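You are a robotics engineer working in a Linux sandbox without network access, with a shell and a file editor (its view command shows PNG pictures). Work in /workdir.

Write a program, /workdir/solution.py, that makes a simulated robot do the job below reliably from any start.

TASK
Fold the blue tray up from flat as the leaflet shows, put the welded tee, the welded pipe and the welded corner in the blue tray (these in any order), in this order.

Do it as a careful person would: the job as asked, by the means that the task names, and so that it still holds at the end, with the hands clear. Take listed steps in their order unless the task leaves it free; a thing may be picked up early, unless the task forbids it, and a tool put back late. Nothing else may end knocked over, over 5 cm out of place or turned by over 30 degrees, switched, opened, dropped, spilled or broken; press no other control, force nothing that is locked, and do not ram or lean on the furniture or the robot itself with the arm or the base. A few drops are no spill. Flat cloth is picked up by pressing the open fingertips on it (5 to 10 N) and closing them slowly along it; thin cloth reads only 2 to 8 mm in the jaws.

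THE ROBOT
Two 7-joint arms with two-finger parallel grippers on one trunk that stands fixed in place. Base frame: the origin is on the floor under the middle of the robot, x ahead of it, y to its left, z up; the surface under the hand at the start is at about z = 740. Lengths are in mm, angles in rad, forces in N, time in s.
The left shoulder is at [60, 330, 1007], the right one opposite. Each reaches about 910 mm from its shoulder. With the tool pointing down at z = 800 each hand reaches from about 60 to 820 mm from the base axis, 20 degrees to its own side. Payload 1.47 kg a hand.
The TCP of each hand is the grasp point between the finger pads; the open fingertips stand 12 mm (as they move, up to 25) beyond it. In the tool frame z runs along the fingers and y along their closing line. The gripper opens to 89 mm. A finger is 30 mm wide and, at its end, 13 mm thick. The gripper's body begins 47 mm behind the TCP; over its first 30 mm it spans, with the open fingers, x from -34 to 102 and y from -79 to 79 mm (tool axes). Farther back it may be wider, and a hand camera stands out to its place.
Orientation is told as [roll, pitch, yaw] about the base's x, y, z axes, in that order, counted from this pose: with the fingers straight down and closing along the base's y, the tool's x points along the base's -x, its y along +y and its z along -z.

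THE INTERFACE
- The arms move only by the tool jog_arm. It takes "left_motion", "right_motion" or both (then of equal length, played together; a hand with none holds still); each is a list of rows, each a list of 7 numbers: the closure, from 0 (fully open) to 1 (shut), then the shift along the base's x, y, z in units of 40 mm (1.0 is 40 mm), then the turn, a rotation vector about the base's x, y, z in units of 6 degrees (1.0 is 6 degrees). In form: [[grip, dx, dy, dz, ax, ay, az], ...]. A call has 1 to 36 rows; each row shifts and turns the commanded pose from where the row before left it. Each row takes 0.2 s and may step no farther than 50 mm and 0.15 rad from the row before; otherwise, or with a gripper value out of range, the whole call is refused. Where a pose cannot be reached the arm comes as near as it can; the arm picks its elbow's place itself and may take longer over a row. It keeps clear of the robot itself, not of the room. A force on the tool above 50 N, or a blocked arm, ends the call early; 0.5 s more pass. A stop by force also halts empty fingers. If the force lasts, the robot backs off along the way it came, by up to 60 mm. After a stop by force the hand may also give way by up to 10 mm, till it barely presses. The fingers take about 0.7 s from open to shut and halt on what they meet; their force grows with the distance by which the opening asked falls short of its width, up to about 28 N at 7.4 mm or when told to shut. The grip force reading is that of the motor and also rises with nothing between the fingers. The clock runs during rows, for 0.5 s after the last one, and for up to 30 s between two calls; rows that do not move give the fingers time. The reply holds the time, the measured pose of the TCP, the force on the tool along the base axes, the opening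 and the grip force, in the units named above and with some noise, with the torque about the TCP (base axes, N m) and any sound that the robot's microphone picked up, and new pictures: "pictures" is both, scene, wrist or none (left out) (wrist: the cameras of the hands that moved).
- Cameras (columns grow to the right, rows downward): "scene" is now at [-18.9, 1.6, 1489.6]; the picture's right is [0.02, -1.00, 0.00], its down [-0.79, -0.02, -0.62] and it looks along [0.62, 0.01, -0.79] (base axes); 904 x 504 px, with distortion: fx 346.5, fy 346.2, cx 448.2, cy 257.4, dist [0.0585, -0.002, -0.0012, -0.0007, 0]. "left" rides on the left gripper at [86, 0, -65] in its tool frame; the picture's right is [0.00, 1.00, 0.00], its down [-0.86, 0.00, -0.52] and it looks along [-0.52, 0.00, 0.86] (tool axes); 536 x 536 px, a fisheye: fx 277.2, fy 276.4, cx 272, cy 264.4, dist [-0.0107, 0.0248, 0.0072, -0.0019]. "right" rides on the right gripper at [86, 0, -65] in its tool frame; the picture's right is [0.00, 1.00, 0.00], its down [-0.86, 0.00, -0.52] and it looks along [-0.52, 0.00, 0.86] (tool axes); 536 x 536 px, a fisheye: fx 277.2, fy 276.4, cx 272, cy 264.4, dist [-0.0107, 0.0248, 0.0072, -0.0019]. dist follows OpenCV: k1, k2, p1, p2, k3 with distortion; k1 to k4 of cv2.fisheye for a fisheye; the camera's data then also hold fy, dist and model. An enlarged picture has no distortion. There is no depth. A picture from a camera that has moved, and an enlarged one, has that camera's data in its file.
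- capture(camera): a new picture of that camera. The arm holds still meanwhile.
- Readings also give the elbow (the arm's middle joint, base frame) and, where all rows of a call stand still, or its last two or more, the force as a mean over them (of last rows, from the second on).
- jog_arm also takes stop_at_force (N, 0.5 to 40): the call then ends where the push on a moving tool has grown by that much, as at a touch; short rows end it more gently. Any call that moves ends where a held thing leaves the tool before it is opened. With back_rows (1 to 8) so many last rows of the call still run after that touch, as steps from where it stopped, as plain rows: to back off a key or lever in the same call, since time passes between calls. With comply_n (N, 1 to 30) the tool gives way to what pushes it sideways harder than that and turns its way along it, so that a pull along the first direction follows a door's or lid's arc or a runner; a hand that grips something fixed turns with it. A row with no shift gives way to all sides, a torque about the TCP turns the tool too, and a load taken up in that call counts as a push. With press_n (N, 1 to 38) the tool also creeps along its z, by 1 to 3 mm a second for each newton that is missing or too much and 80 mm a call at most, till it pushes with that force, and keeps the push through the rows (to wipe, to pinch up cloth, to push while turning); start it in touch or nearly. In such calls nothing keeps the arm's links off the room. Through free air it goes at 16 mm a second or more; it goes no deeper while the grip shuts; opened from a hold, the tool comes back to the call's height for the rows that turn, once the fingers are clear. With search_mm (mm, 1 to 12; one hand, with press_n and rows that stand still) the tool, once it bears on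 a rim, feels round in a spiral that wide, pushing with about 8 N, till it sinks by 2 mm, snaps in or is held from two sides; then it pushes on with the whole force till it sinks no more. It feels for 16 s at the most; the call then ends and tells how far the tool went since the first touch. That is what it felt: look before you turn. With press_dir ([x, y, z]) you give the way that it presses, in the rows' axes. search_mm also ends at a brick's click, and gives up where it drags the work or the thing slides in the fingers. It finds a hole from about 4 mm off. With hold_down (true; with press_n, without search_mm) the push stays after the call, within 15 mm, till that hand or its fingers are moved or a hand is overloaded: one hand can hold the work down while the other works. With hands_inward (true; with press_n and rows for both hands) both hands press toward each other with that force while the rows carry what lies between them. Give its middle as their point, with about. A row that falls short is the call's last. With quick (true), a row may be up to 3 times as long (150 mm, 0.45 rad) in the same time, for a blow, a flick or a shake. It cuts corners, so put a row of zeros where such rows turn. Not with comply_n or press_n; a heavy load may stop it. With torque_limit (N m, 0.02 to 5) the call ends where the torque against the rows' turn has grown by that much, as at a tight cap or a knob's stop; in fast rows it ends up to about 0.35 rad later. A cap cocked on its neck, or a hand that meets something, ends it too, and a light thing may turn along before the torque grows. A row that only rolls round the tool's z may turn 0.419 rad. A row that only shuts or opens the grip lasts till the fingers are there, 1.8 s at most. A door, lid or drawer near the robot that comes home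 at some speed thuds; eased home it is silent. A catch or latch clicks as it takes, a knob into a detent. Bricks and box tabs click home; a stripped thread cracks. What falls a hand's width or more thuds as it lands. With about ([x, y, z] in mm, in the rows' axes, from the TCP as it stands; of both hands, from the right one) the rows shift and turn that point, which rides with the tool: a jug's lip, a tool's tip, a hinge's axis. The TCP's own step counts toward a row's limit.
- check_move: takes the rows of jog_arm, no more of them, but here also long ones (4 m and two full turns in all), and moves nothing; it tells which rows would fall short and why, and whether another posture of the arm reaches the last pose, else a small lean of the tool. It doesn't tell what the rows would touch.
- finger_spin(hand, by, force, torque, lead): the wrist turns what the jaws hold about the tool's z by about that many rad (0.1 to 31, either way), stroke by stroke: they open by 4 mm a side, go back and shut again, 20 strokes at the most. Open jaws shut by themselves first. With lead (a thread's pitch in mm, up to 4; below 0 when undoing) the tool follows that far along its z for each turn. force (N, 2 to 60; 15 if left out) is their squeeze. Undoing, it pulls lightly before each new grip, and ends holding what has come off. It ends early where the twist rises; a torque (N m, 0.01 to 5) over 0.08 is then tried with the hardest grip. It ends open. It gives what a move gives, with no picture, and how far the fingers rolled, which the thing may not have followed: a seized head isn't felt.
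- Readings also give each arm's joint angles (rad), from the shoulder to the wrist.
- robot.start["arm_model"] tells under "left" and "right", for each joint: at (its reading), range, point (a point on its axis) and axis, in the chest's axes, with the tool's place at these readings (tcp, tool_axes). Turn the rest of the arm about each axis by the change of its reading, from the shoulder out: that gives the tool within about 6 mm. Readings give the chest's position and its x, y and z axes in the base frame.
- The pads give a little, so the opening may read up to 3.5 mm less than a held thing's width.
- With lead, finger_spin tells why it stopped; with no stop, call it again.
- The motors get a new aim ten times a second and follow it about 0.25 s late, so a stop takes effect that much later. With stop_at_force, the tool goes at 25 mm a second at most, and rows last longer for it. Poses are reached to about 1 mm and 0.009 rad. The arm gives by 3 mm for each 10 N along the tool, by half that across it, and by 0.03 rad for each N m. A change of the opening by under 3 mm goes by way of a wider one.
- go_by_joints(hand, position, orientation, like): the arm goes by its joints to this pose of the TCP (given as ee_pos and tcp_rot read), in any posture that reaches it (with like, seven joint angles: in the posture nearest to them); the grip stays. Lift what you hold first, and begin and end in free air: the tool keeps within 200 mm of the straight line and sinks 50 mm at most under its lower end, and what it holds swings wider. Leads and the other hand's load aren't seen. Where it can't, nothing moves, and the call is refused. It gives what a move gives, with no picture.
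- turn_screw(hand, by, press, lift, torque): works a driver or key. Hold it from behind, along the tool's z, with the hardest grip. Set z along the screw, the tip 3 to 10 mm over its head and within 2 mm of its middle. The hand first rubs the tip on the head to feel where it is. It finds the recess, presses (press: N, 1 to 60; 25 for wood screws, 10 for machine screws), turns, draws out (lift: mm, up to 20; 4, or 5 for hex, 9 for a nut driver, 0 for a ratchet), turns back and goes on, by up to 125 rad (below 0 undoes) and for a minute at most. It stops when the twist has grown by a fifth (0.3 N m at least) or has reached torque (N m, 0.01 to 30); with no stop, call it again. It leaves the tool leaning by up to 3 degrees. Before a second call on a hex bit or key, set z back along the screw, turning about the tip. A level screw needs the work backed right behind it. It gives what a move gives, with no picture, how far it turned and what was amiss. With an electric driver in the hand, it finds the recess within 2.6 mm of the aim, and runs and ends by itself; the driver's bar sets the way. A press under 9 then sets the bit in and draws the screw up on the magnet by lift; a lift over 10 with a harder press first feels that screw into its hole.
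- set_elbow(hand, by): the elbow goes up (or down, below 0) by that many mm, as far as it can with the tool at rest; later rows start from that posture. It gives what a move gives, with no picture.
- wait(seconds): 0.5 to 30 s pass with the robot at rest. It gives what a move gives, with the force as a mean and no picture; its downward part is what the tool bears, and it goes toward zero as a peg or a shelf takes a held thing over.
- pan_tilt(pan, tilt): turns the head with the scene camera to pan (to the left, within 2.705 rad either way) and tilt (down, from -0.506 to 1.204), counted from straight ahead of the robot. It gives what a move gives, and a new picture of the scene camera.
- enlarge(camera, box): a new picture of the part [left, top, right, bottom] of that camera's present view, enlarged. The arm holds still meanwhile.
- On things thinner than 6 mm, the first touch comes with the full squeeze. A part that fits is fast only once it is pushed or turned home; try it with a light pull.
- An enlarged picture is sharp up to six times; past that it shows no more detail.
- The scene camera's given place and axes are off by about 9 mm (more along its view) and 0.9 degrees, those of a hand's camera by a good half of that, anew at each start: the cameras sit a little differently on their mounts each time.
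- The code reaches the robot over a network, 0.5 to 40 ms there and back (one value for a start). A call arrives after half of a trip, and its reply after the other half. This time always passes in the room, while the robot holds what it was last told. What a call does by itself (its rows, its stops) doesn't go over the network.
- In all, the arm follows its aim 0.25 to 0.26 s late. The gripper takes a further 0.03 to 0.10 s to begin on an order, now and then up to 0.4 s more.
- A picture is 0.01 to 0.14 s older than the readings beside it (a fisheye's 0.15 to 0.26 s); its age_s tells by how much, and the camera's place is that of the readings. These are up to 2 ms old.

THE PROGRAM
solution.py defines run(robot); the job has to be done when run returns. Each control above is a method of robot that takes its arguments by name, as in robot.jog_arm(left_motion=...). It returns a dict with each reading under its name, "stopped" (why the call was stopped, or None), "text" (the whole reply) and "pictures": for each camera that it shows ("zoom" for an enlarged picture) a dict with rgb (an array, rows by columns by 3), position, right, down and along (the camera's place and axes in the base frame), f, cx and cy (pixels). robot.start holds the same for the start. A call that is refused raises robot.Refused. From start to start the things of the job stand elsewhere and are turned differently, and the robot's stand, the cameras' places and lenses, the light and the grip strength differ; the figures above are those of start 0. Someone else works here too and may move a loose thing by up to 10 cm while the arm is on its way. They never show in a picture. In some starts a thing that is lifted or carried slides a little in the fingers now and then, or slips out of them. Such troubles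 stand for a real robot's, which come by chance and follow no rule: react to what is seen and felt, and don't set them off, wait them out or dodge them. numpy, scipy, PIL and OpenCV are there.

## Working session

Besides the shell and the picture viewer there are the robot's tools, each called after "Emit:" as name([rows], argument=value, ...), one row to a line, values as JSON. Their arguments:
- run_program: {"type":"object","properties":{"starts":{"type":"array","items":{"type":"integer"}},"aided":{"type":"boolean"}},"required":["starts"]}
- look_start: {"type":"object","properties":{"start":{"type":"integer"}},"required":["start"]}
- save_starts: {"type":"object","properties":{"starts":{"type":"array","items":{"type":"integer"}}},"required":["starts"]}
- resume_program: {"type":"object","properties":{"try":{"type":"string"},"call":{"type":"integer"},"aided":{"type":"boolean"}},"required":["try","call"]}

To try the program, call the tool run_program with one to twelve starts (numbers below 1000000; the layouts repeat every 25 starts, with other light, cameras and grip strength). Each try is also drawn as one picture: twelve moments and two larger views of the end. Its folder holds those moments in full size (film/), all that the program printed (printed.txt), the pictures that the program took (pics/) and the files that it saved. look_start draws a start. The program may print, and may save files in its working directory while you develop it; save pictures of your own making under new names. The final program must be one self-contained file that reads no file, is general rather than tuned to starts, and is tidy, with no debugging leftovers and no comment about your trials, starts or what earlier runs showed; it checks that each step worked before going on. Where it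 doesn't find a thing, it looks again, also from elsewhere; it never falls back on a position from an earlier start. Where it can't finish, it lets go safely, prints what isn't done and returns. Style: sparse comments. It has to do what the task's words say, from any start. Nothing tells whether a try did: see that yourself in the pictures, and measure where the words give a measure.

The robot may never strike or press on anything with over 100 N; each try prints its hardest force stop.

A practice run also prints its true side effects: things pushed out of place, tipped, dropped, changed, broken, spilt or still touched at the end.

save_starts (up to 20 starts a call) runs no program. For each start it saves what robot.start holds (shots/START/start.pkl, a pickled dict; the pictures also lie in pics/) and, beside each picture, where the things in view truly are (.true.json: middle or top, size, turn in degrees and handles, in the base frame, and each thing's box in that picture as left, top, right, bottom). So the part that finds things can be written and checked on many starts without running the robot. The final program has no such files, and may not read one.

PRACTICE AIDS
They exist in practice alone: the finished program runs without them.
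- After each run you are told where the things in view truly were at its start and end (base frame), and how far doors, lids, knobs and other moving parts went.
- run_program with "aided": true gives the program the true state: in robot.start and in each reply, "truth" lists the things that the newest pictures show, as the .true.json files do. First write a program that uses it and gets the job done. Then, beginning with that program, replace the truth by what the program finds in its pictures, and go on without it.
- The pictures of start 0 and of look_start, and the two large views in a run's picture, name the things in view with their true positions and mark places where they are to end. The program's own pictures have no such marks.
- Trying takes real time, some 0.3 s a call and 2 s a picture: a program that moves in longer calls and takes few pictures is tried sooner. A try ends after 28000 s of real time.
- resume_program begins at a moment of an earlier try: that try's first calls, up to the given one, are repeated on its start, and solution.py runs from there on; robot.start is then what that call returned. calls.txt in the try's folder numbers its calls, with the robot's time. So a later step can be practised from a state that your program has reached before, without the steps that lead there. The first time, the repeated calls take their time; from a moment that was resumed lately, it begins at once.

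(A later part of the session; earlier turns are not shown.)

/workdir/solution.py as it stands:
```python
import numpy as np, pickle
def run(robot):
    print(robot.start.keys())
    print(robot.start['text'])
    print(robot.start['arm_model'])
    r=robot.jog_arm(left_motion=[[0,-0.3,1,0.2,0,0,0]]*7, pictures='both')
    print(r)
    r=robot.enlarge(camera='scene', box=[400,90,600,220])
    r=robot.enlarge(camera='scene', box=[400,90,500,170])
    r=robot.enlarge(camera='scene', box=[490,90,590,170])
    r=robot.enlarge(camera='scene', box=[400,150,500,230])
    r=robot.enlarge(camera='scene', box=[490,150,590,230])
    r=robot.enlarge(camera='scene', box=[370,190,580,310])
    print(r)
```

View /workdir/runs/002_start0/pics/002_zoom.png

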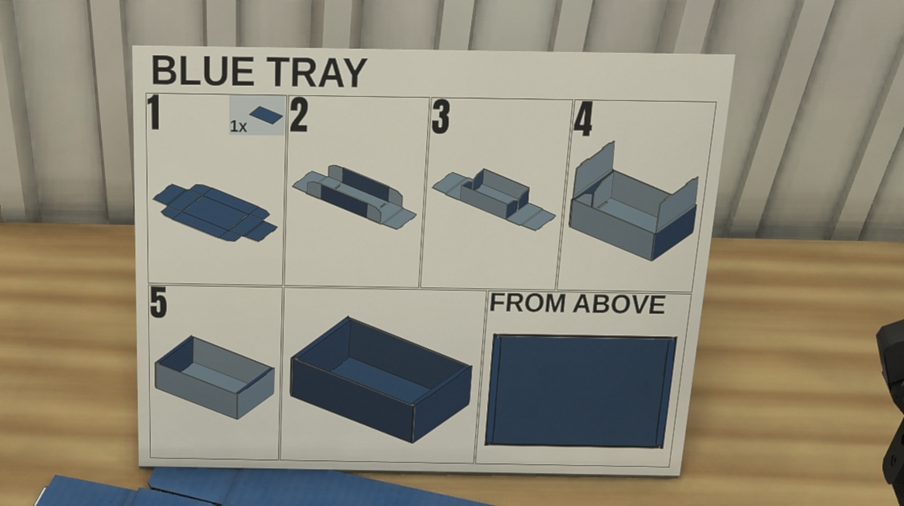

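View /workdir/runs/002_start0/pics/003_zoom.png

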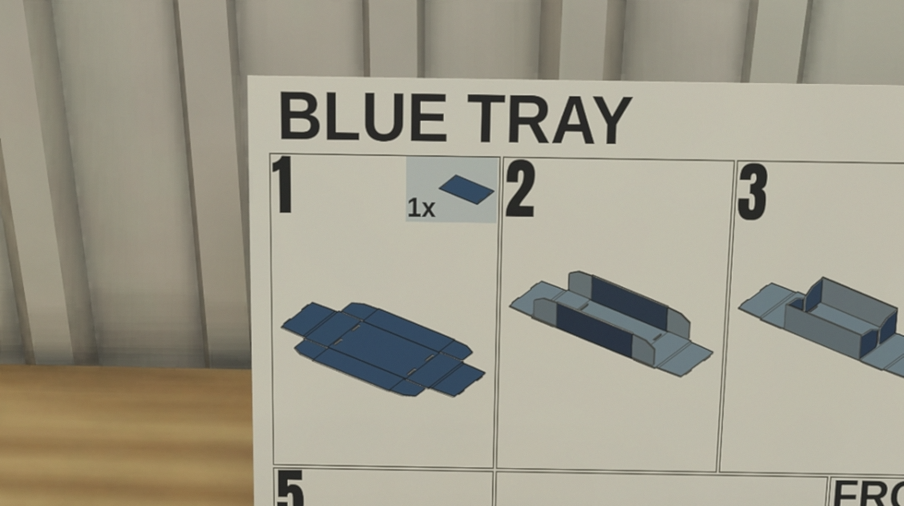

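View /workdir/runs/002_start0/pics/004_zoom.png

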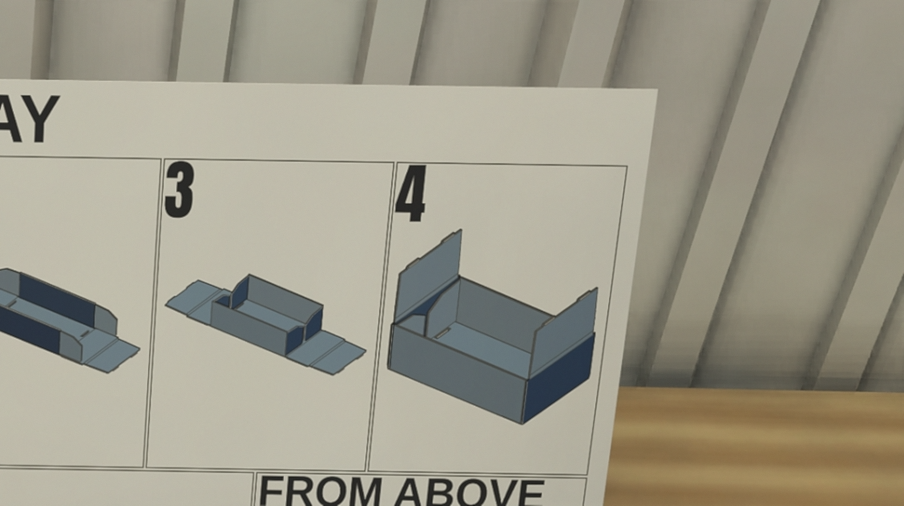

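View /workdir/runs/002_start0/pics/005_zoom.png

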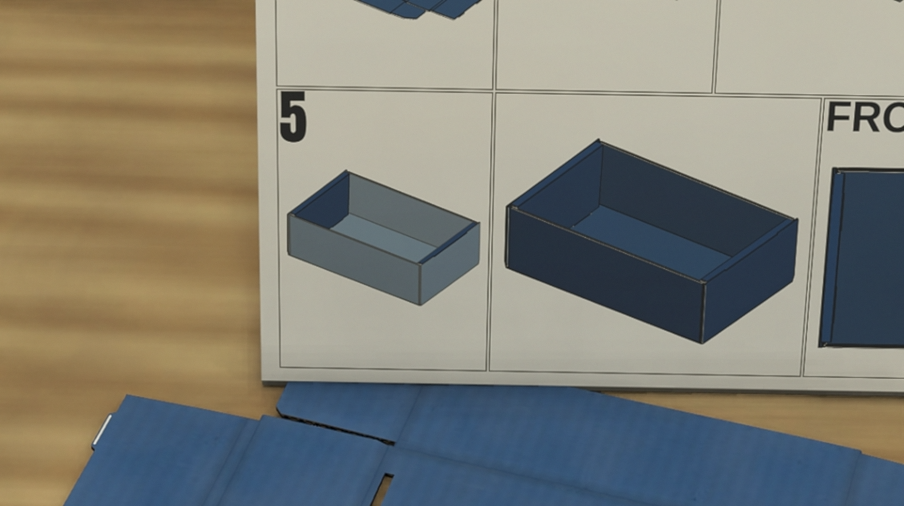

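View /workdir/runs/002_start0/pics/007_zoom.png

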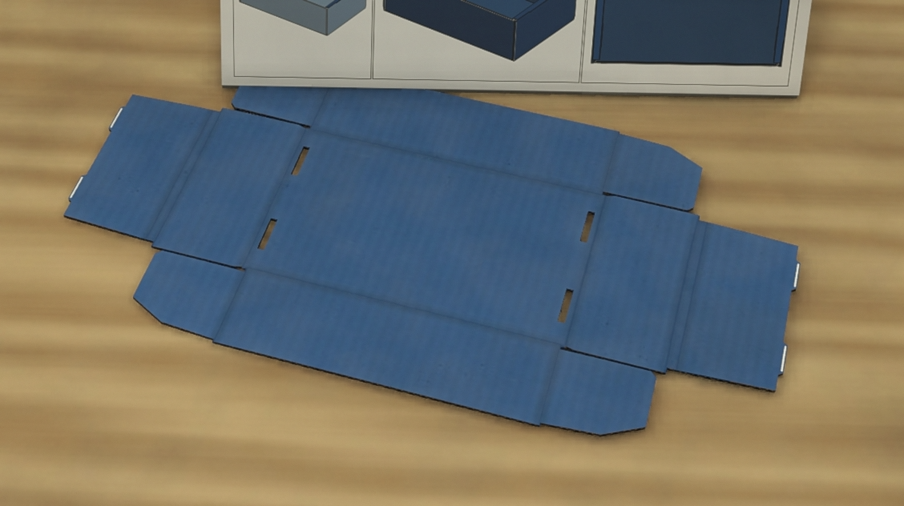

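View /workdir/runs/002_start0/film.png

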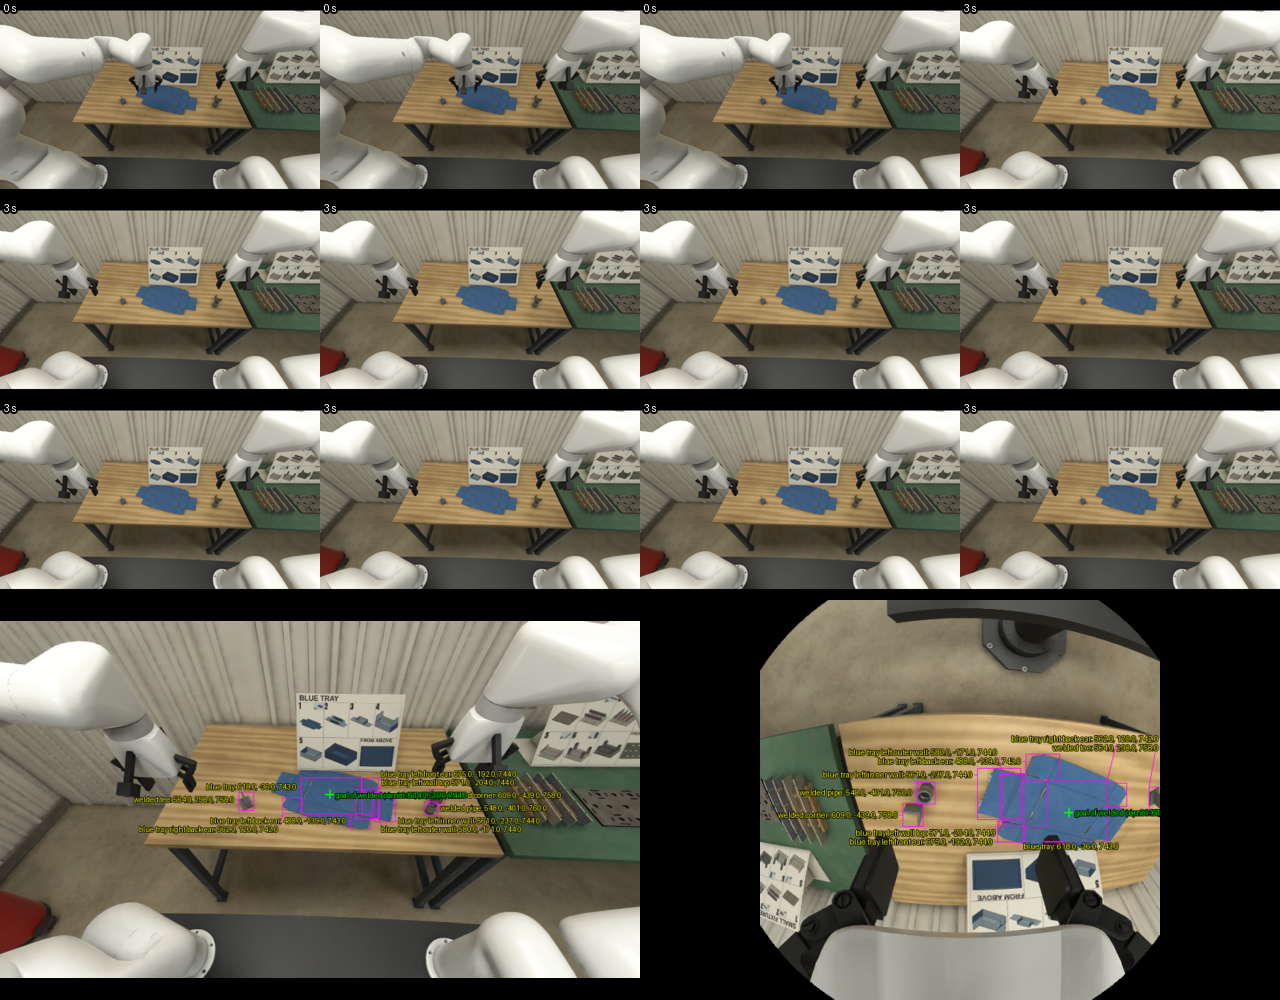

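```bash
cd /workdir; python3 -c "
import json,pickle,cv2,numpy as np
ims=[]
for s in range(12):
    d=pickle.load(open(f'shots/{s}/start.pkl','rb'))
    ims.append(d['pictures']['scene']['rgb'][60:380,200:720,::-1])
    T={}
    for c in ['scene','left','right']:
        for t in json.load(open(f'shots/{s}/pics/000_{c}.true.json'))['things']: T[t['name']]=t
    print(s,d['left_ee_pos'],d['right_ee_pos'],d['head pan, tilt'],d['chest position'])
    for k,t in T.items():
        if 'moves' not in t: print('   ',{a:b for a,b in t.items() if a!='box'})
    if s==0:
        for k,t in T.items():
            if 'moves' in t: print('   ',{a:b for a,b in t.items() if a!='box'})
cv2.imwrite('pics/m.png',np.vstack([np.hstack(ims[i*3:i*3+3]) for i in range(4)]))
"
```

```text
0 [454.8, 86.3, 999.5] [410.7, -313.4, 1082.2] [0.021, 0.904] [-0.0, -0.1, 1007.0]
    {'name': 'blue tray', 'centre': [618.0, -36.0, 743.0], 'size': [216.0, 133.0, 3.0], 'yaw': 74.0, 'tilt': 0, 'foot_top_z': [740.0, 745.0]}
    {'name': 'welded tee', 'centre': [564.0, 298.0, 758.0], 'size': [56.0, 40.0, 36.0], 'yaw': 31.0, 'tilt': 0, 'foot_top_z': [740.0, 776.0]}
    {'name': 'blue tray inside', 'top': [614.0, -35.0, 744.0], 'size': [172.0, 106.0], 'yaw': 74.0}
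    {'name': 'welded pipe', 'centre': [548.0, -401.0, 760.0], 'size': [33.0, 33.0, 40.0], 'yaw': -156.0, 'tilt': 0, 'foot_top_z': [740.0, 780.0]}
    {'name': 'welded corner', 'centre': [609.0, -439.0, 758.0], 'size': [40.0, 40.0, 36.0], 'yaw': -97.0, 'tilt': 0, 'foot_top_z': [740.0, 776.0]}
    {'name': 'blue tray right back ear', 'centre': [562.0, 120.0, 742.0], 'handles': [[572.0, 143.0, 742.0]], 'moves': 'turns', 'axis': [0.96, -0.27, 0.0], 'pivot': [552.0, 92.0, 742.0], 'now': 0.4, 'shut_open': [90.0, 0.0]}
    {'name': 'blue tray back wall', 'centre': [524.0, -9.0, 742.0], 'moves': 'turns', 'axis': [0.27, 0.96, -0.01], 'pivot': [554.0, -18.0, 742.0], 'now': 0.0, 'shut_open': [90.0, 0.0]}
    {'name': 'blue tray right outer wall', 'centre': [656.0, 99.0, 742.0], 'moves': 'turns', 'axis': [0.96, -0.27, 0.0], 'pivot': [648.0, 68.0, 742.0], 'now': 0.2, 'shut_open': [90.0, 0.0]}
    {'name': 'blue tray right wall top', 'centre': [666.0, 133.0, 742.0], 'moves': 'turns', 'axis': [0.96, -0.27, 0.0], 'pivot': [665.0, 129.0, 742.0], 'now': 0.0, 'shut_open': [90.0, 0.0]}
    {'name': 'blue tray left back ear', 'centre': [488.0, -139.0, 743.0], 'handles': [[486.0, -164.0, 743.0]], 'moves': 'turns', 'axis': [-0.96, 0.27, 0.0], 'pivot': [495.0, -110.0, 743.0], 'now': -0.0, 'shut_open': [90.0, 0.0]}
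    {'name': 'blue tray right inner wall', 'centre': [675.0, 166.0, 742.0], 'handles': [[681.0, 188.0, 742.0]], 'moves': 'turns', 'axis': [0.96, -0.27, 0.0], 'pivot': [666.0, 136.0, 742.0], 'now': 0.0, 'shut_open': [90.0, 0.0]}
    {'name': 'blue tray left inner wall', 'centre': [561.0, -237.0, 744.0], 'handles': [[555.0, -259.0, 744.0]], 'moves': 'turns', 'axis': [-0.96, 0.27, 0.0], 'pivot': [570.0, -207.0, 744.0], 'now': -0.0, 'shut_open': [90.0, 0.0]}
    {'name': 'blue tray left outer wall', 'centre': [580.0, -171.0, 744.0], 'moves': 'turns', 'axis': [-0.96, 0.27, 0.0], 'pivot': [589.0, -140.0, 744.0], 'now': -0.3, 'shut_open': [90.0, 0.0]}
    {'name': 'blue tray right front ear', 'centre': [748.0, 68.0, 743.0], 'handles': [[751.0, 92.0, 744.0]], 'moves': 'turns', 'axis': [0.96, -0.27, 0.01], 'pivot': [742.0, 38.0, 743.0], 'now': 1.5, 'shut_open': [90.0, 0.0]}
    {'name': 'blue tray left wall top', 'centre': [571.0, -204.0, 744.0], 'moves': 'turns', 'axis': [-0.96, 0.27, 0.0], 'pivot': [572.0, -201.0, 744.0], 'now': -0.0, 'shut_open': [90.0, 0.0]}
    {'name': 'blue tray front wall', 'centre': [713.0, -62.0, 743.0], 'moves': 'turns', 'axis': [-0.27, -0.96, 0.01], 'pivot': [682.0, -54.0, 743.0], 'now': 0.3, 'shut_open': [90.0, 0.0]}
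1 [433.5, 161.9, 1058.6] [386.5, -255.3, 1082.3] [0.072, 0.944] [-0.1, 0.1, 1007.0]
    {'name': 'blue tray', 'centre': [490.0, -21.0, 741.0], 'size': [216.0, 133.0, 3.0], 'yaw': 111.0, 'tilt': 0, 'foot_top_z': [740.0, 743.0]}
    {'name': 'welded tee', 'centre': [536.0, 366.0, 758.0], 'size': [56.0, 40.0, 36.0], 'yaw': -142.0, 'tilt': 0, 'foot_top_z': [740.0, 776.0]}
    {'name': 'blue tray inside', 'top': [486.0, -22.0, 743.0], 'size': [172.0, 106.0], 'yaw': 111.0}
    {'name': 'welded pipe', 'centre': [636.0, -309.0, 760.0], 'size': [33.0, 33.0, 40.0], 'yaw': 87.0, 'tilt': 0, 'foot_top_z': [740.0, 780.0]}
    {'name': 'welded corner', 'centre': [560.0, -297.0, 758.0], 'size': [40.0, 40.0, 36.0], 'yaw': 6.0, 'tilt': 0, 'foot_top_z': [740.0, 776.0]}
2 [428.9, 174.2, 1023.2] [406.7, -221.0, 1042.1] [-0.215, 0.923] [0.0, -0.1, 1007.1]
    {'name': 'blue tray', 'centre': [664.0, 166.0, 741.0], 'size': [216.0, 133.0, 3.0], 'yaw': -86.0, 'tilt': 0, 'foot_top_z': [740.0, 743.0]}
    {'name': 'welded tee', 'centre': [454.0, 110.0, 758.0], 'size': [56.0, 40.0, 36.0], 'yaw': 80.0, 'tilt': 0, 'foot_top_z': [740.0, 776.0]}
    {'name': 'blue tray inside', 'top': [668.0, 166.0, 743.0], 'size': [172.0, 106.0], 'yaw': -86.0}
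    {'name': 'welded pipe', 'centre': [439.0, -338.0, 760.0], 'size': [33.0, 33.0, 40.0], 'yaw': -121.0, 'tilt': 0, 'foot_top_z': [740.0, 780.0]}
    {'name': 'welded corner', 'centre': [540.0, -497.0, 758.0], 'size': [40.0, 40.0, 36.0], 'yaw': -152.0, 'tilt': 0, 'foot_top_z': [740.0, 776.0]}
3 [457.6, 69.4, 981.1] [368.1, -396.8, 1075.4] [-0.236, 0.923] [-0.0, 0.2, 1006.9]
    {'name': 'blue tray', 'centre': [519.0, -134.0, 742.0], 'size': [216.0, 133.0, 3.0], 'yaw': -4.0, 'tilt': 0, 'foot_top_z': [740.0, 743.0]}
    {'name': 'welded tee', 'centre': [482.0, 81.0, 758.0], 'size': [56.0, 40.0, 36.0], 'yaw': -62.0, 'tilt': 0, 'foot_top_z': [740.0, 776.0]}
    {'name': 'blue tray inside', 'top': [520.0, -130.0, 743.0], 'size': [172.0, 106.0], 'yaw': -4.0}
    {'name': 'welded pipe', 'centre': [589.0, -378.0, 760.0], 'size': [33.0, 33.0, 40.0], 'yaw': -43.0, 'tilt': 0, 'foot_top_z': [740.0, 780.0]}
    {'name': 'welded corner', 'centre': [481.0, -468.0, 758.0], 'size': [40.0, 40.0, 36.0], 'yaw': -128.0, 'tilt': 0, 'foot_top_z': [740.0, 776.0]}
    {'name': 'leaflet', 'centre': [792.0, -156.0, 873.0], 'size': [420.0, 193.0, 265.0], 'yaw': -94.0, 'tilt': 0, 'foot_top_z': [740.0, 1005.0]}
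4 [437.4, 151.1, 1043.6] [424.4, -184.3, 1056.1] [0.086, 0.909] [0.1, -0.1, 1006.8]
    {'name': 'blue tray', 'centre': [575.0, 10.0, 743.0], 'size': [216.0, 133.0, 3.0], 'yaw': 139.0, 'tilt': 1, 'foot_top_z': [740.0, 746.0]}
    {'name': 'welded tee', 'centre': [548.0, 291.0, 758.0], 'size': [56.0, 40.0, 36.0], 'yaw': 26.0, 'tilt': 0, 'foot_top_z': [740.0, 776.0]}
    {'name': 'blue tray inside', 'top': [573.0, 7.0, 745.0], 'size': [172.0, 106.0], 'yaw': 139.0}
    {'name': 'welded pipe', 'centre': [502.0, -254.0, 760.0], 'size': [33.0, 33.0, 40.0], 'yaw': 11.0, 'tilt': 0, 'foot_top_z': [740.0, 780.0]}
    {'name': 'welded corner', 'centre': [681.0, -272.0, 758.0], 'size': [40.0, 40.0, 36.0], 'yaw': -160.0, 'tilt': 0, 'foot_top_z': [740.0, 776.0]}
5 [449.8, 109.3, 1006.6] [456.8, -361.2, 1069.1] [-0.213, 0.923] [-0.2, -0.2, 1007.0]
    {'name': 'blue tray', 'centre': [489.0, -87.0, 741.0], 'size': [216.0, 133.0, 3.0], 'yaw': 101.0, 'tilt': 0, 'foot_top_z': [740.0, 743.0]}
    {'name': 'welded tee', 'centre': [577.0, 295.0, 758.0], 'size': [56.0, 40.0, 36.0], 'yaw': 6.0, 'tilt': 0, 'foot_top_z': [740.0, 776.0]}
    {'name': 'blue tray inside', 'top': [485.0, -88.0, 743.0], 'size': [172.0, 106.0], 'yaw': 101.0}
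    {'name': 'welded pipe', 'centre': [373.0, -415.0, 760.0], 'size': [33.0, 33.0, 40.0], 'yaw': -38.0, 'tilt': 0, 'foot_top_z': [740.0, 780.0]}
    {'name': 'welded corner', 'centre': [615.0, -352.0, 758.0], 'size': [40.0, 40.0, 36.0], 'yaw': -101.0, 'tilt': 0, 'foot_top_z': [740.0, 776.0]}
6 [506.7, 191.4, 984.2] [445.7, -673.1, 983.4] [0.147, 0.862] [-0.0, 0.1, 1006.9]
    {'name': 'blue tray', 'centre': [556.0, 55.0, 741.0], 'size': [216.0, 133.0, 3.0], 'yaw': -80.0, 'tilt': 0, 'foot_top_z': [740.0, 743.0]}
    {'name': 'welded tee', 'centre': [615.0, 410.0, 758.0], 'size': [56.0, 40.0, 36.0], 'yaw': -4.0, 'tilt': 0, 'foot_top_z': [740.0, 776.0]}
    {'name': 'blue tray inside', 'top': [559.0, 56.0, 743.0], 'size': [172.0, 106.0], 'yaw': -80.0}
    {'name': 'welded pipe', 'centre': [709.0, -259.0, 760.0], 'size': [33.0, 33.0, 40.0], 'yaw': -1.0, 'tilt': 0, 'foot_top_z': [740.0, 780.0]}
    {'name': 'welded corner', 'centre': [825.0, -222.0, 758.0], 'size': [40.0, 40.0, 36.0], 'yaw': 88.0, 'tilt': 0, 'foot_top_z': [740.0, 776.0]}
    {'name': 'long apron', 'centre': [654.0, -747.0, 767.0], 'size': [227.0, 5.0, 41.0], 'yaw': 0.0, 'tilt': 0, 'foot_top_z': [746.0, 787.0]}
    {'name': 'long rib', 'centre': [654.0, -839.0, 767.0], 'size': [227.0, 5.0, 41.0], 'yaw': 0.0, 'tilt': 0, 'foot_top_z': [746.0, 787.0]}
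7 [430.4, 170.1, 1073.7] [432.4, -165.1, 1045.8] [0.031, 0.942] [-0.1, -0.0, 1007.1]
    {'name': 'blue tray', 'centre': [565.0, 71.0, 741.0], 'size': [216.0, 133.0, 3.0], 'yaw': -92.0, 'tilt': 0, 'foot_top_z': [740.0, 743.0]}
    {'name': 'welded tee', 'centre': [566.0, 444.0, 758.0], 'size': [56.0, 40.0, 36.0], 'yaw': -146.0, 'tilt': 0, 'foot_top_z': [740.0, 776.0]}
    {'name': 'blue tray inside', 'top': [569.0, 71.0, 743.0], 'size': [172.0, 106.0], 'yaw': -92.0}
    {'name': 'welded pipe', 'centre': [515.0, -297.0, 760.0], 'size': [33.0, 33.0, 40.0], 'yaw': 98.0, 'tilt': 0, 'foot_top_z': [740.0, 780.0]}
    {'name': 'welded corner', 'centre': [431.0, -246.0, 758.0], 'size': [40.0, 40.0, 36.0], 'yaw': -140.0, 'tilt': 0, 'foot_top_z': [740.0, 776.0]}
8 [429.0, 173.9, 1070.3] [426.5, -179.5, 1075.5] [-0.169, 0.852] [0.0, 0.3, 1006.9]
    {'name': 'blue tray', 'centre': [591.0, 93.0, 747.0], 'size': [216.0, 133.0, 3.0], 'yaw': 152.0, 'tilt': 2, 'foot_top_z': [740.0, 753.0]}
    {'name': 'welded tee', 'centre': [625.0, 297.0, 758.0], 'size': [56.0, 40.0, 36.0], 'yaw': -92.0, 'tilt': 0, 'foot_top_z': [740.0, 776.0]}
    {'name': 'blue tray inside', 'top': [589.0, 89.0, 748.0], 'size': [172.0, 106.0], 'yaw': 152.0}
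    {'name': 'welded pipe', 'centre': [433.0, -477.0, 760.0], 'size': [33.0, 33.0, 40.0], 'yaw': 106.0, 'tilt': 0, 'foot_top_z': [740.0, 780.0]}
    {'name': 'welded corner', 'centre': [765.0, -255.0, 758.0], 'size': [40.0, 40.0, 36.0], 'yaw': 69.0, 'tilt': 0, 'foot_top_z': [740.0, 776.0]}
9 [523.7, 346.4, 996.4] [457.7, -68.4, 1003.8] [0.283, 0.913] [-0.1, -0.1, 1006.9]
    {'name': 'blue tray', 'centre': [564.0, 167.0, 742.0], 'size': [216.0, 133.0, 3.0], 'yaw': -134.0, 'tilt': 1, 'foot_top_z': [740.0, 745.0]}
    {'name': 'welded tee', 'centre': [512.0, 396.0, 758.0], 'size': [56.0, 40.0, 36.0], 'yaw': -21.0, 'tilt': 0, 'foot_top_z': [740.0, 776.0]}
    {'name': 'blue tray inside', 'top': [566.0, 165.0, 744.0], 'size': [172.0, 106.0], 'yaw': -134.0}
    {'name': 'welded pipe', 'centre': [649.0, -130.0, 760.0], 'size': [33.0, 33.0, 40.0], 'yaw': -80.0, 'tilt': 0, 'foot_top_z': [740.0, 780.0]}
    {'name': 'welded corner', 'centre': [604.0, -58.0, 758.0], 'size': [40.0, 40.0, 36.0], 'yaw': -148.0, 'tilt': 0, 'foot_top_z': [740.0, 776.0]}
10 [440.6, 226.7, 1018.3] [432.8, -164.3, 1040.8] [0.056, 0.873] [0.1, -0.1, 1006.9]
    {'name': 'blue tray', 'centre': [578.0, 138.0, 741.0], 'size': [216.0, 133.0, 3.0], 'yaw': -104.0, 'tilt': 0, 'foot_top_z': [740.0, 743.0]}
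    {'name': 'welded tee', 'centre': [518.0, 382.0, 758.0], 'size': [56.0, 40.0, 36.0], 'yaw': -28.0, 'tilt': 0, 'foot_top_z': [740.0, 776.0]}
    {'name': 'blue tray inside', 'top': [582.0, 137.0, 743.0], 'size': [172.0, 106.0], 'yaw': -104.0}
    {'name': 'welded pipe', 'centre': [634.0, -127.0, 760.0], 'size': [33.0, 33.0, 40.0], 'yaw': -81.0, 'tilt': 0, 'foot_top_z': [740.0, 780.0]}
    {'name': 'welded corner', 'centre': [664.0, -217.0, 758.0], 'size': [40.0, 40.0, 36.0], 'yaw': -113.0, 'tilt': 0, 'foot_top_z': [740.0, 776.0]}
11 [374.9, 271.4, 1072.3] [445.3, -125.5, 1010.7] [0.168, 0.93] [0.0, -0.0, 1006.9]
    {'name': 'blue tray', 'centre': [574.0, 167.0, 741.0], 'size': [216.0, 133.0, 3.0], 'yaw': 61.0, 'tilt': 0, 'foot_top_z': [740.0, 743.0]}
    {'name': 'welded tee', 'centre': [449.0, 365.0, 758.0], 'size': [56.0, 40.0, 36.0], 'yaw': 39.0, 'tilt': 0, 'foot_top_z': [740.0, 776.0]}
    {'name': 'blue tray inside', 'top': [571.0, 169.0, 743.0], 'size': [172.0, 106.0], 'yaw': 61.0}
    {'name': 'welded pipe', 'centre': [635.0, -192.0, 760.0], 'size': [33.0, 33.0, 40.0], 'yaw': -94.0, 'tilt': 0, 'foot_top_z': [740.0, 780.0]}
    {'name': 'welded corner', 'centre': [433.0, -64.0, 758.0], 'size': [40.0, 40.0, 36.0], 'yaw': 144.0, 'tilt': 0, 'foot_top_z': [740.0, 776.0]}
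```

View /workdir/pics/m.png

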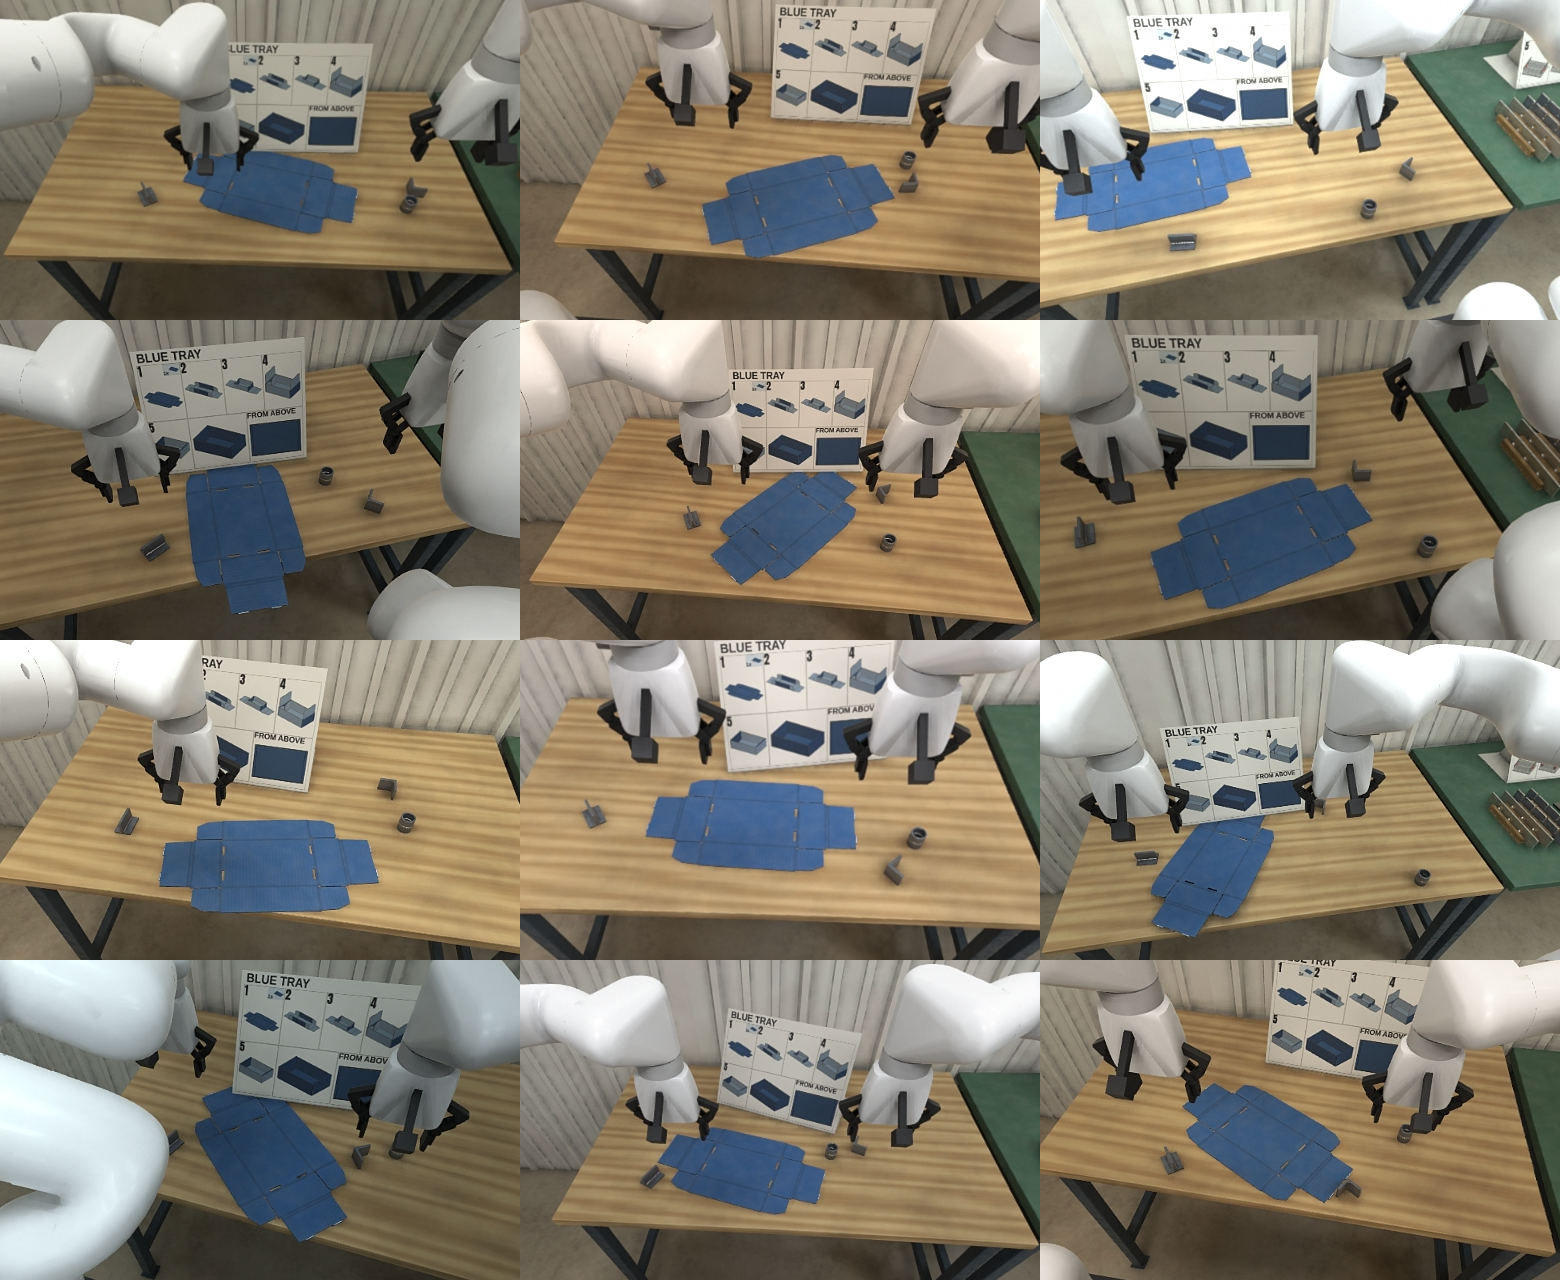

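```bash
mkdir -p /workdir/dev && cd /workdir/dev && cat > lib0.py <<'E'
import numpy as np, cv2, pickle, time
from scipy.spatial.transform import Rotation as Rot
np.set_printoptions(precision=1, suppress=True, linewidth=200)
R0 = np.diag([-1.0, 1.0, -1.0])
HANDS = ('left', 'right')
def rv(v): return Rot.from_rotvec(np.asarray(v, float)).as_matrix()
def rx(d): return rv([np.radians(d), 0, 0])
def ry(d): return rv([0, np.radians(d), 0])
def rz(d): return rv([0, 0, np.radians(d)])
def logr(R): return Rot.from_matrix(R).as_rotvec()
def A(*a): return np.array(a, float)
class Rig:
    def __init__(s, robot):
        s.robot = robot; s.r = robot.start; s.T = {}
        s.grip = {h: float(np.clip(1 - s.r[h + '_gripper_width'] / 89, 0, 1)) for h in HANDS}
        s.take(s.r)
    def take(s, r):
        s.r = r
        for t in r.get('truth', []) or []: s.T[t['name'].replace('blue tray ', '')] = t
        if r.get('stopped'): print('   STOP', r['stopped'])
        for l in r['text'].split('\n'):
            if 'sound' in l.lower() or 'heard' in l.lower(): print('   ', l)
        return r
    def pos(s, h): return np.array(s.r[h + '_ee_pos'], float)
    def rot(s, h): return Rot.from_euler('xyz', s.r[h + '_tcp_rot']).as_matrix() @ R0
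    def force(s, h): return np.array(s.r[h + '_contact_force'], float)
    def rows(s, h, way, step, turn):
        p, R, g = s.pos(h), s.rot(h), s.grip[h]
        out = []
        for w in way:
            q = p if w[0] is None else np.asarray(w[0], float)
            Q = R if len(w) < 2 or w[1] is None else w[1]
            g = g if len(w) < 3 or w[2] is None else w[2]
            st = step if len(w) < 4 else w[3]
            d, a = q - p, logr(Q @ R.T)
            n = max(1, int(np.ceil(max(np.linalg.norm(d) / st, np.linalg.norm(a) / turn))))
            out += [[g, *(d / n / 40), *(np.degrees(a) / n / 6)]] * n
            p, R = q, Q
        s.grip[h] = g
        return [[float(x) for x in r] for r in out]
    def go(s, left=None, right=None, step=40, turn=0.14, **kw):
        m = {h: s.rows(h, w, step, turn) for h, w in (('left', left), ('right', right)) if w}
        n = max(len(v) for v in m.values())
        for h, v in m.items(): v += [[s.grip[h], 0, 0, 0, 0, 0, 0]] * (n - len(v))
        pics = kw.pop('pictures', None)
        for i in range(0, n, 36):
            k = dict(kw)
            if pics and i + 36 >= n: k['pictures'] = pics
            r = s.take(s.robot.jog_arm(**{h + '_motion': v[i:i + 36] for h, v in m.items()}, **k))
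            if r['stopped']: break
        return r
    def mv(s, h, *way, **kw): return s.go(**{h: list(way)}, **kw)
    def say(s, h, tag=''):
        print(tag, h[0], 'p', s.pos(h), 'rpy', np.degrees(s.r[h + '_tcp_rot']), 'F', s.force(h), 'w', s.r[h + '_gripper_width'], 't', s.r['clock'])
    def angles(s, tag=''):
        ab = lambda n: ''.join(w[0] for w in n.split()).upper()
        print(tag, ' '.join(f"{ab(n)}={t['now']:.0f}" for n, t in sorted(s.T.items()) if 'now' in t), s.T['blue tray']['centre'], s.T['blue tray']['yaw'], s.T['blue tray']['tilt'])
    def cap(s, c='scene'): return s.take(s.robot.capture(camera=c))
    def zoom_at(s, P, half=60, cam='scene'):
        c = s.cap(cam)['pictures'][cam]
        u, v = project(c, np.array([P], float))[0]
        H, W = c['rgb'].shape[:2]; hv = half * H / W
        u = np.clip(u, half, W - half); v = np.clip(v, hv, H - hv)
        return s.take(s.robot.enlarge(camera=cam, box=[int(u - half), int(v - hv), int(u + half), int(v + hv)]))
def project(c, P):
    M = np.array([c['right'], c['down'], c['along']])
    X = (P - c['position']) @ M.T
    d = c.get('dist'); fy = c.get('fy', c['f'])
    if c.get('model') == 'fisheye':
        r = np.hypot(X[:, 0], X[:, 1]) + 1e-9; th = np.arctan2(r, X[:, 2])
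        k = th * (1 + d[0] * th**2 + d[1] * th**4 + d[2] * th**6 + d[3] * th**8) / r
        x, y = X[:, 0] * k, X[:, 1] * k
    else:
        x, y = X[:, 0] / X[:, 2], X[:, 1] / X[:, 2]
        if d is not None:
            r2 = x * x + y * y; k = 1 + d[0] * r2 + d[1] * r2**2 + d[4] * r2**3
            x, y = x * k + 2 * d[2] * x * y + d[3] * (r2 + 2 * x * x), y * k + d[2] * (r2 + 2 * y * y) + 2 * d[3] * x * y
    return np.c_[c['f'] * x + c['cx'], fy * y + c['cy']]
E
cat > mk.sh <<'E'
#!/bin/bash
cd /workdir/dev; cat "$@" > /workdir/solution.py; python3 -m py_compile /workdir/solution.py
E
chmod +x mk.sh
cat > e1.py <<'E'
def run(robot):
    g = Rig(robot)
    # right hand horizontal, seen from the left camera
    g.go(left=[(A(420,200,1000),R0)], right=[(A(500,-60,900), rx(80)@R0)])
    g.say('left'); g.say('right')
    for i in range(3):
        g.go(left=[(None,)]); g.say('left','zero')
    g.go(left=[(A(440,0,1060),R0)])
    g.zoom_at(g.pos('right'),110,'left')
    g.mv('right',(None,None,0.5),(None,),(None,),(None,)); g.say('right')
    g.zoom_at(g.pos('right'),110,'left')
    g.mv('right',(None,None,1),(None,),(None,),(None,)); g.say('right')
    g.zoom_at(g.pos('right'),110,'left')
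    g.mv('right',(A(450,-60,900),rx(80)@rz(90)@R0,0)); g.say('right')
    g.zoom_at(g.pos('right'),110,'left')
    g.go(left=[(A(440,200,1060),R0)])
    g.mv('right',(A(640,-250,830),R0,0))
    for c in (0,0.25,0.5,0.75,1):
        g.mv('right',(A(640,-250,775),R0,c),(None,),(None,))
        r=g.mv('right',(A(640,-250,740),R0,c),step=2,stop_at_force=3); g.say('right','touch %.2f'%c)
        if c==0: print(r['text'])
        g.mv('right',(None,),(None,),(None,)); g.say('right','  rest')
        g.mv('right',(g.pos('right')-A(0,0,2),),(None,),(None,)); g.say('right','  -2')
        g.mv('right',(None,),(None,),(None,)); g.say('right','  rest')
        g.mv('right',(A(640,-250,775),))
E
./mk.sh lib0.py e1.py
```

```text
(no output)
```

Emit:
run_program(starts=[7], aided=true)

```text
start 7: the program crashed; ended at 6 s after 7 calls; force stops 0; side effects: none; picture: runs/003_start7/film.png
truly, at the start (base frame, mm): blue tray middle [565.0, 71.0, 741.0], turned -92.0 degrees; welded tee middle [566.0, 444.0, 758.0], turned -146.0 degrees; blue tray inside top [569.0, 71.0, 743.0], turned -92.0 degrees; welded pipe middle [515.0, -297.0, 760.0], turned 98.0 degrees; welded corner middle [431.0, -246.0, 758.0], turned -140.0 degrees; blue tray right front ear middle [463.0, -60.0, 741.0], turned to 0.0 degrees (shut 90.0, open 0.0); blue tray right inner wall middle [556.0, -138.0, 741.0], turned to 0.0 degrees (shut 90.0, open 0.0); blue tray right wall top middle [558.0, -103.0, 741.0], turned to 0.0 degrees (shut 90.0, open 0.0); blue tray left front ear middle [474.0, 210.0, 741.0], turned to 0.0 degrees (shut 90.0, open 0.0); blue tray right outer wall middle [559.0, -69.0, 741.0], turned to 0.0 degrees (shut 90.0, open 0.0); blue tray front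 wall middle [467.0, 75.0, 741.0], turned to 0.0 degrees (shut 90.0, open 0.0); blue tray left outer wall middle [570.0, 211.0, 741.0], turned to 0.0 degrees (shut 90.0, open 0.0); blue tray left wall top middle [572.0, 246.0, 741.0], turned to 0.0 degrees (shut 90.0, open 0.0); blue tray left inner wall middle [573.0, 280.0, 741.0], turned to 0.0 degrees (shut 90.0, open 0.0); blue tray right back ear middle [656.0, -67.0, 741.0], turned to 0.0 degrees (shut 90.0, open 0.0); blue tray left back ear middle [667.0, 202.0, 741.0], turned to 0.0 degrees (shut 90.0, open 0.0)
truly, at the end (base frame, mm): blue tray middle [565.0, 71.0, 741.0], turned -92.0 degrees; welded tee middle [566.0, 444.0, 758.0], turned -146.0 degrees; blue tray inside top [569.0, 71.0, 743.0], turned -92.0 degrees; welded pipe middle [515.0, -297.0, 760.0], turned 98.0 degrees; welded corner middle [431.0, -246.0, 758.0], turned -140.0 degrees; blue tray right front ear middle [463.0, -60.0, 741.0], turned to 0.0 degrees (shut 90.0, open 0.0); blue tray right outer wall middle [559.0, -69.0, 741.0], turned to 0.0 degrees (shut 90.0, open 0.0); blue tray right wall top middle [558.0, -103.0, 741.0], turned to 0.0 degrees (shut 90.0, open 0.0); blue tray right inner wall middle [556.0, -138.0, 741.0], turned to 0.0 degrees (shut 90.0, open 0.0); blue tray front wall middle [467.0, 75.0, 741.0], turned to 0.0 degrees (shut 90.0, open 0.0); blue tray right back ear middle [656.0, -67.0, 741.0], turned to 0.0 degrees (shut 90.0, open 0.0); blue tray back wall middle [663.0, 67.0, 741.0], turned to 0.0 degrees (shut 90.0, open 0.0); blue tray left front ear middle [474.0, 210.0, 741.0], turned to 0.0 degrees (shut 90.0, open 0.0); blue tray left outer wall middle [570.0, 211.0, 741.0], turned to 0.0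 degrees (shut 90.0, open 0.0); blue tray left back ear middle [667.0, 202.0, 741.0], turned to 0.0 degrees (shut 90.0, open 0.0); blue tray left wall top middle [572.0, 246.0, 741.0], turned to 0.0 degrees (shut 90.0, open 0.0)
truly, parts that move: blue tray right front ear turns from 90 (shut) to 0 (open) degrees: 0 at the start, 0 to 0 on the way, 0 at the end; blue tray right inner wall turns from 90 (shut) to 0 (open) degrees: 0 at the start, 0 to 0 on the way, 0 at the end; blue tray right wall top turns from 90 (shut) to 0 (open) degrees: 0 at the start, 0 to 0 on the way, 0 at the end; blue tray left front ear turns from 90 (shut) to 0 (open) degrees: 0 at the start, 0 to 0 on the way, 0 at the end; blue tray right outer wall turns from 90 (shut) to 0 (open) degrees: 0 at the start, 0 to 0 on the way, 0 at the end; blue tray front wall turns from 90 (shut) to 0 (open) degrees: 0 at the start, 0 to 0 on the way, 0 at the end; blue tray left outer wall turns from 90 (shut) to 0 (open) degrees: 0 at the start, 0 to 0 on the way, 0 at the end; blue tray left wall top turns from 90 (shut) to 0 (open) degrees: 0 at the start, 0 to 0 on the way, 0 at the end
 l p [ 419.8  200.8 1000.1] rpy [0. 0. 0.] F [-0.1  0.5  1.1] w 89.1 t 2.6
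 r p [499.7 -58.4 900.8] rpy [80.2  0.1  0.3] F [-0.2 -0.6 -0.5] w 88.8 t 2.6
zero l p [ 419.8  200.9 1000.2] rpy [0. 0. 0.] F [-0.9 -1.1  0.2] w 89.1 t 3.3
zero l p [ 419.8  200.9 1000.1] rpy [0. 0. 0.] F [-0.6  1.3  0.3] w 89.1 t 4.0
zero l p [ 419.8  200.9 1000.1] rpy [0. 0. 0.] F [ 0.1 -0.8 -0.1] w 89.1 t 4.7
Traceback (most recent call last):
  File "solution.py", line 88, in run
    g.mv('right',(None,None,0.5),(None,),(None,),(None,)); g.say('right')
    ~~~~^^^^^^^^^^^^^^^^^^^^^^^^^^^^^^^^^^^^^^^^^^^^^^^^^
  File "solution.py", line 52, in mv
    def mv(s, h, *way, **kw): return s.go(**{h: list(way)}, **kw)
                                     ~~~~^^^^^^^^^^^^^^^^^^^^^^^^
  File "solution.py", line 42, in go
    m = {h: s.rows(h, w, step, turn) for h, w in (('left', left), ('right', right)) if w}
            ~~~~~~^^^^^^^^^^^^^^^^^^
  File "solution.py", line 28, in rows
    p, R, g = s.pos(h), s.rot(h), s.grip[h]
              ~~~~~^^^
  File "solution.py", line 24, in pos
    def pos(s, h): return np.array(s.r[h + '_ee_pos'], float)
                                   ~~~^^^^^^^^^^^^^^^
KeyError: 'right_ee_pos'
```

```bash
cd /workdir/dev && sed -i 's/^        s.r = r$/        s.r = {**s.r, **r}/' lib0.py && ./mk.sh lib0.py e1.py
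```

```text
(no output)
```

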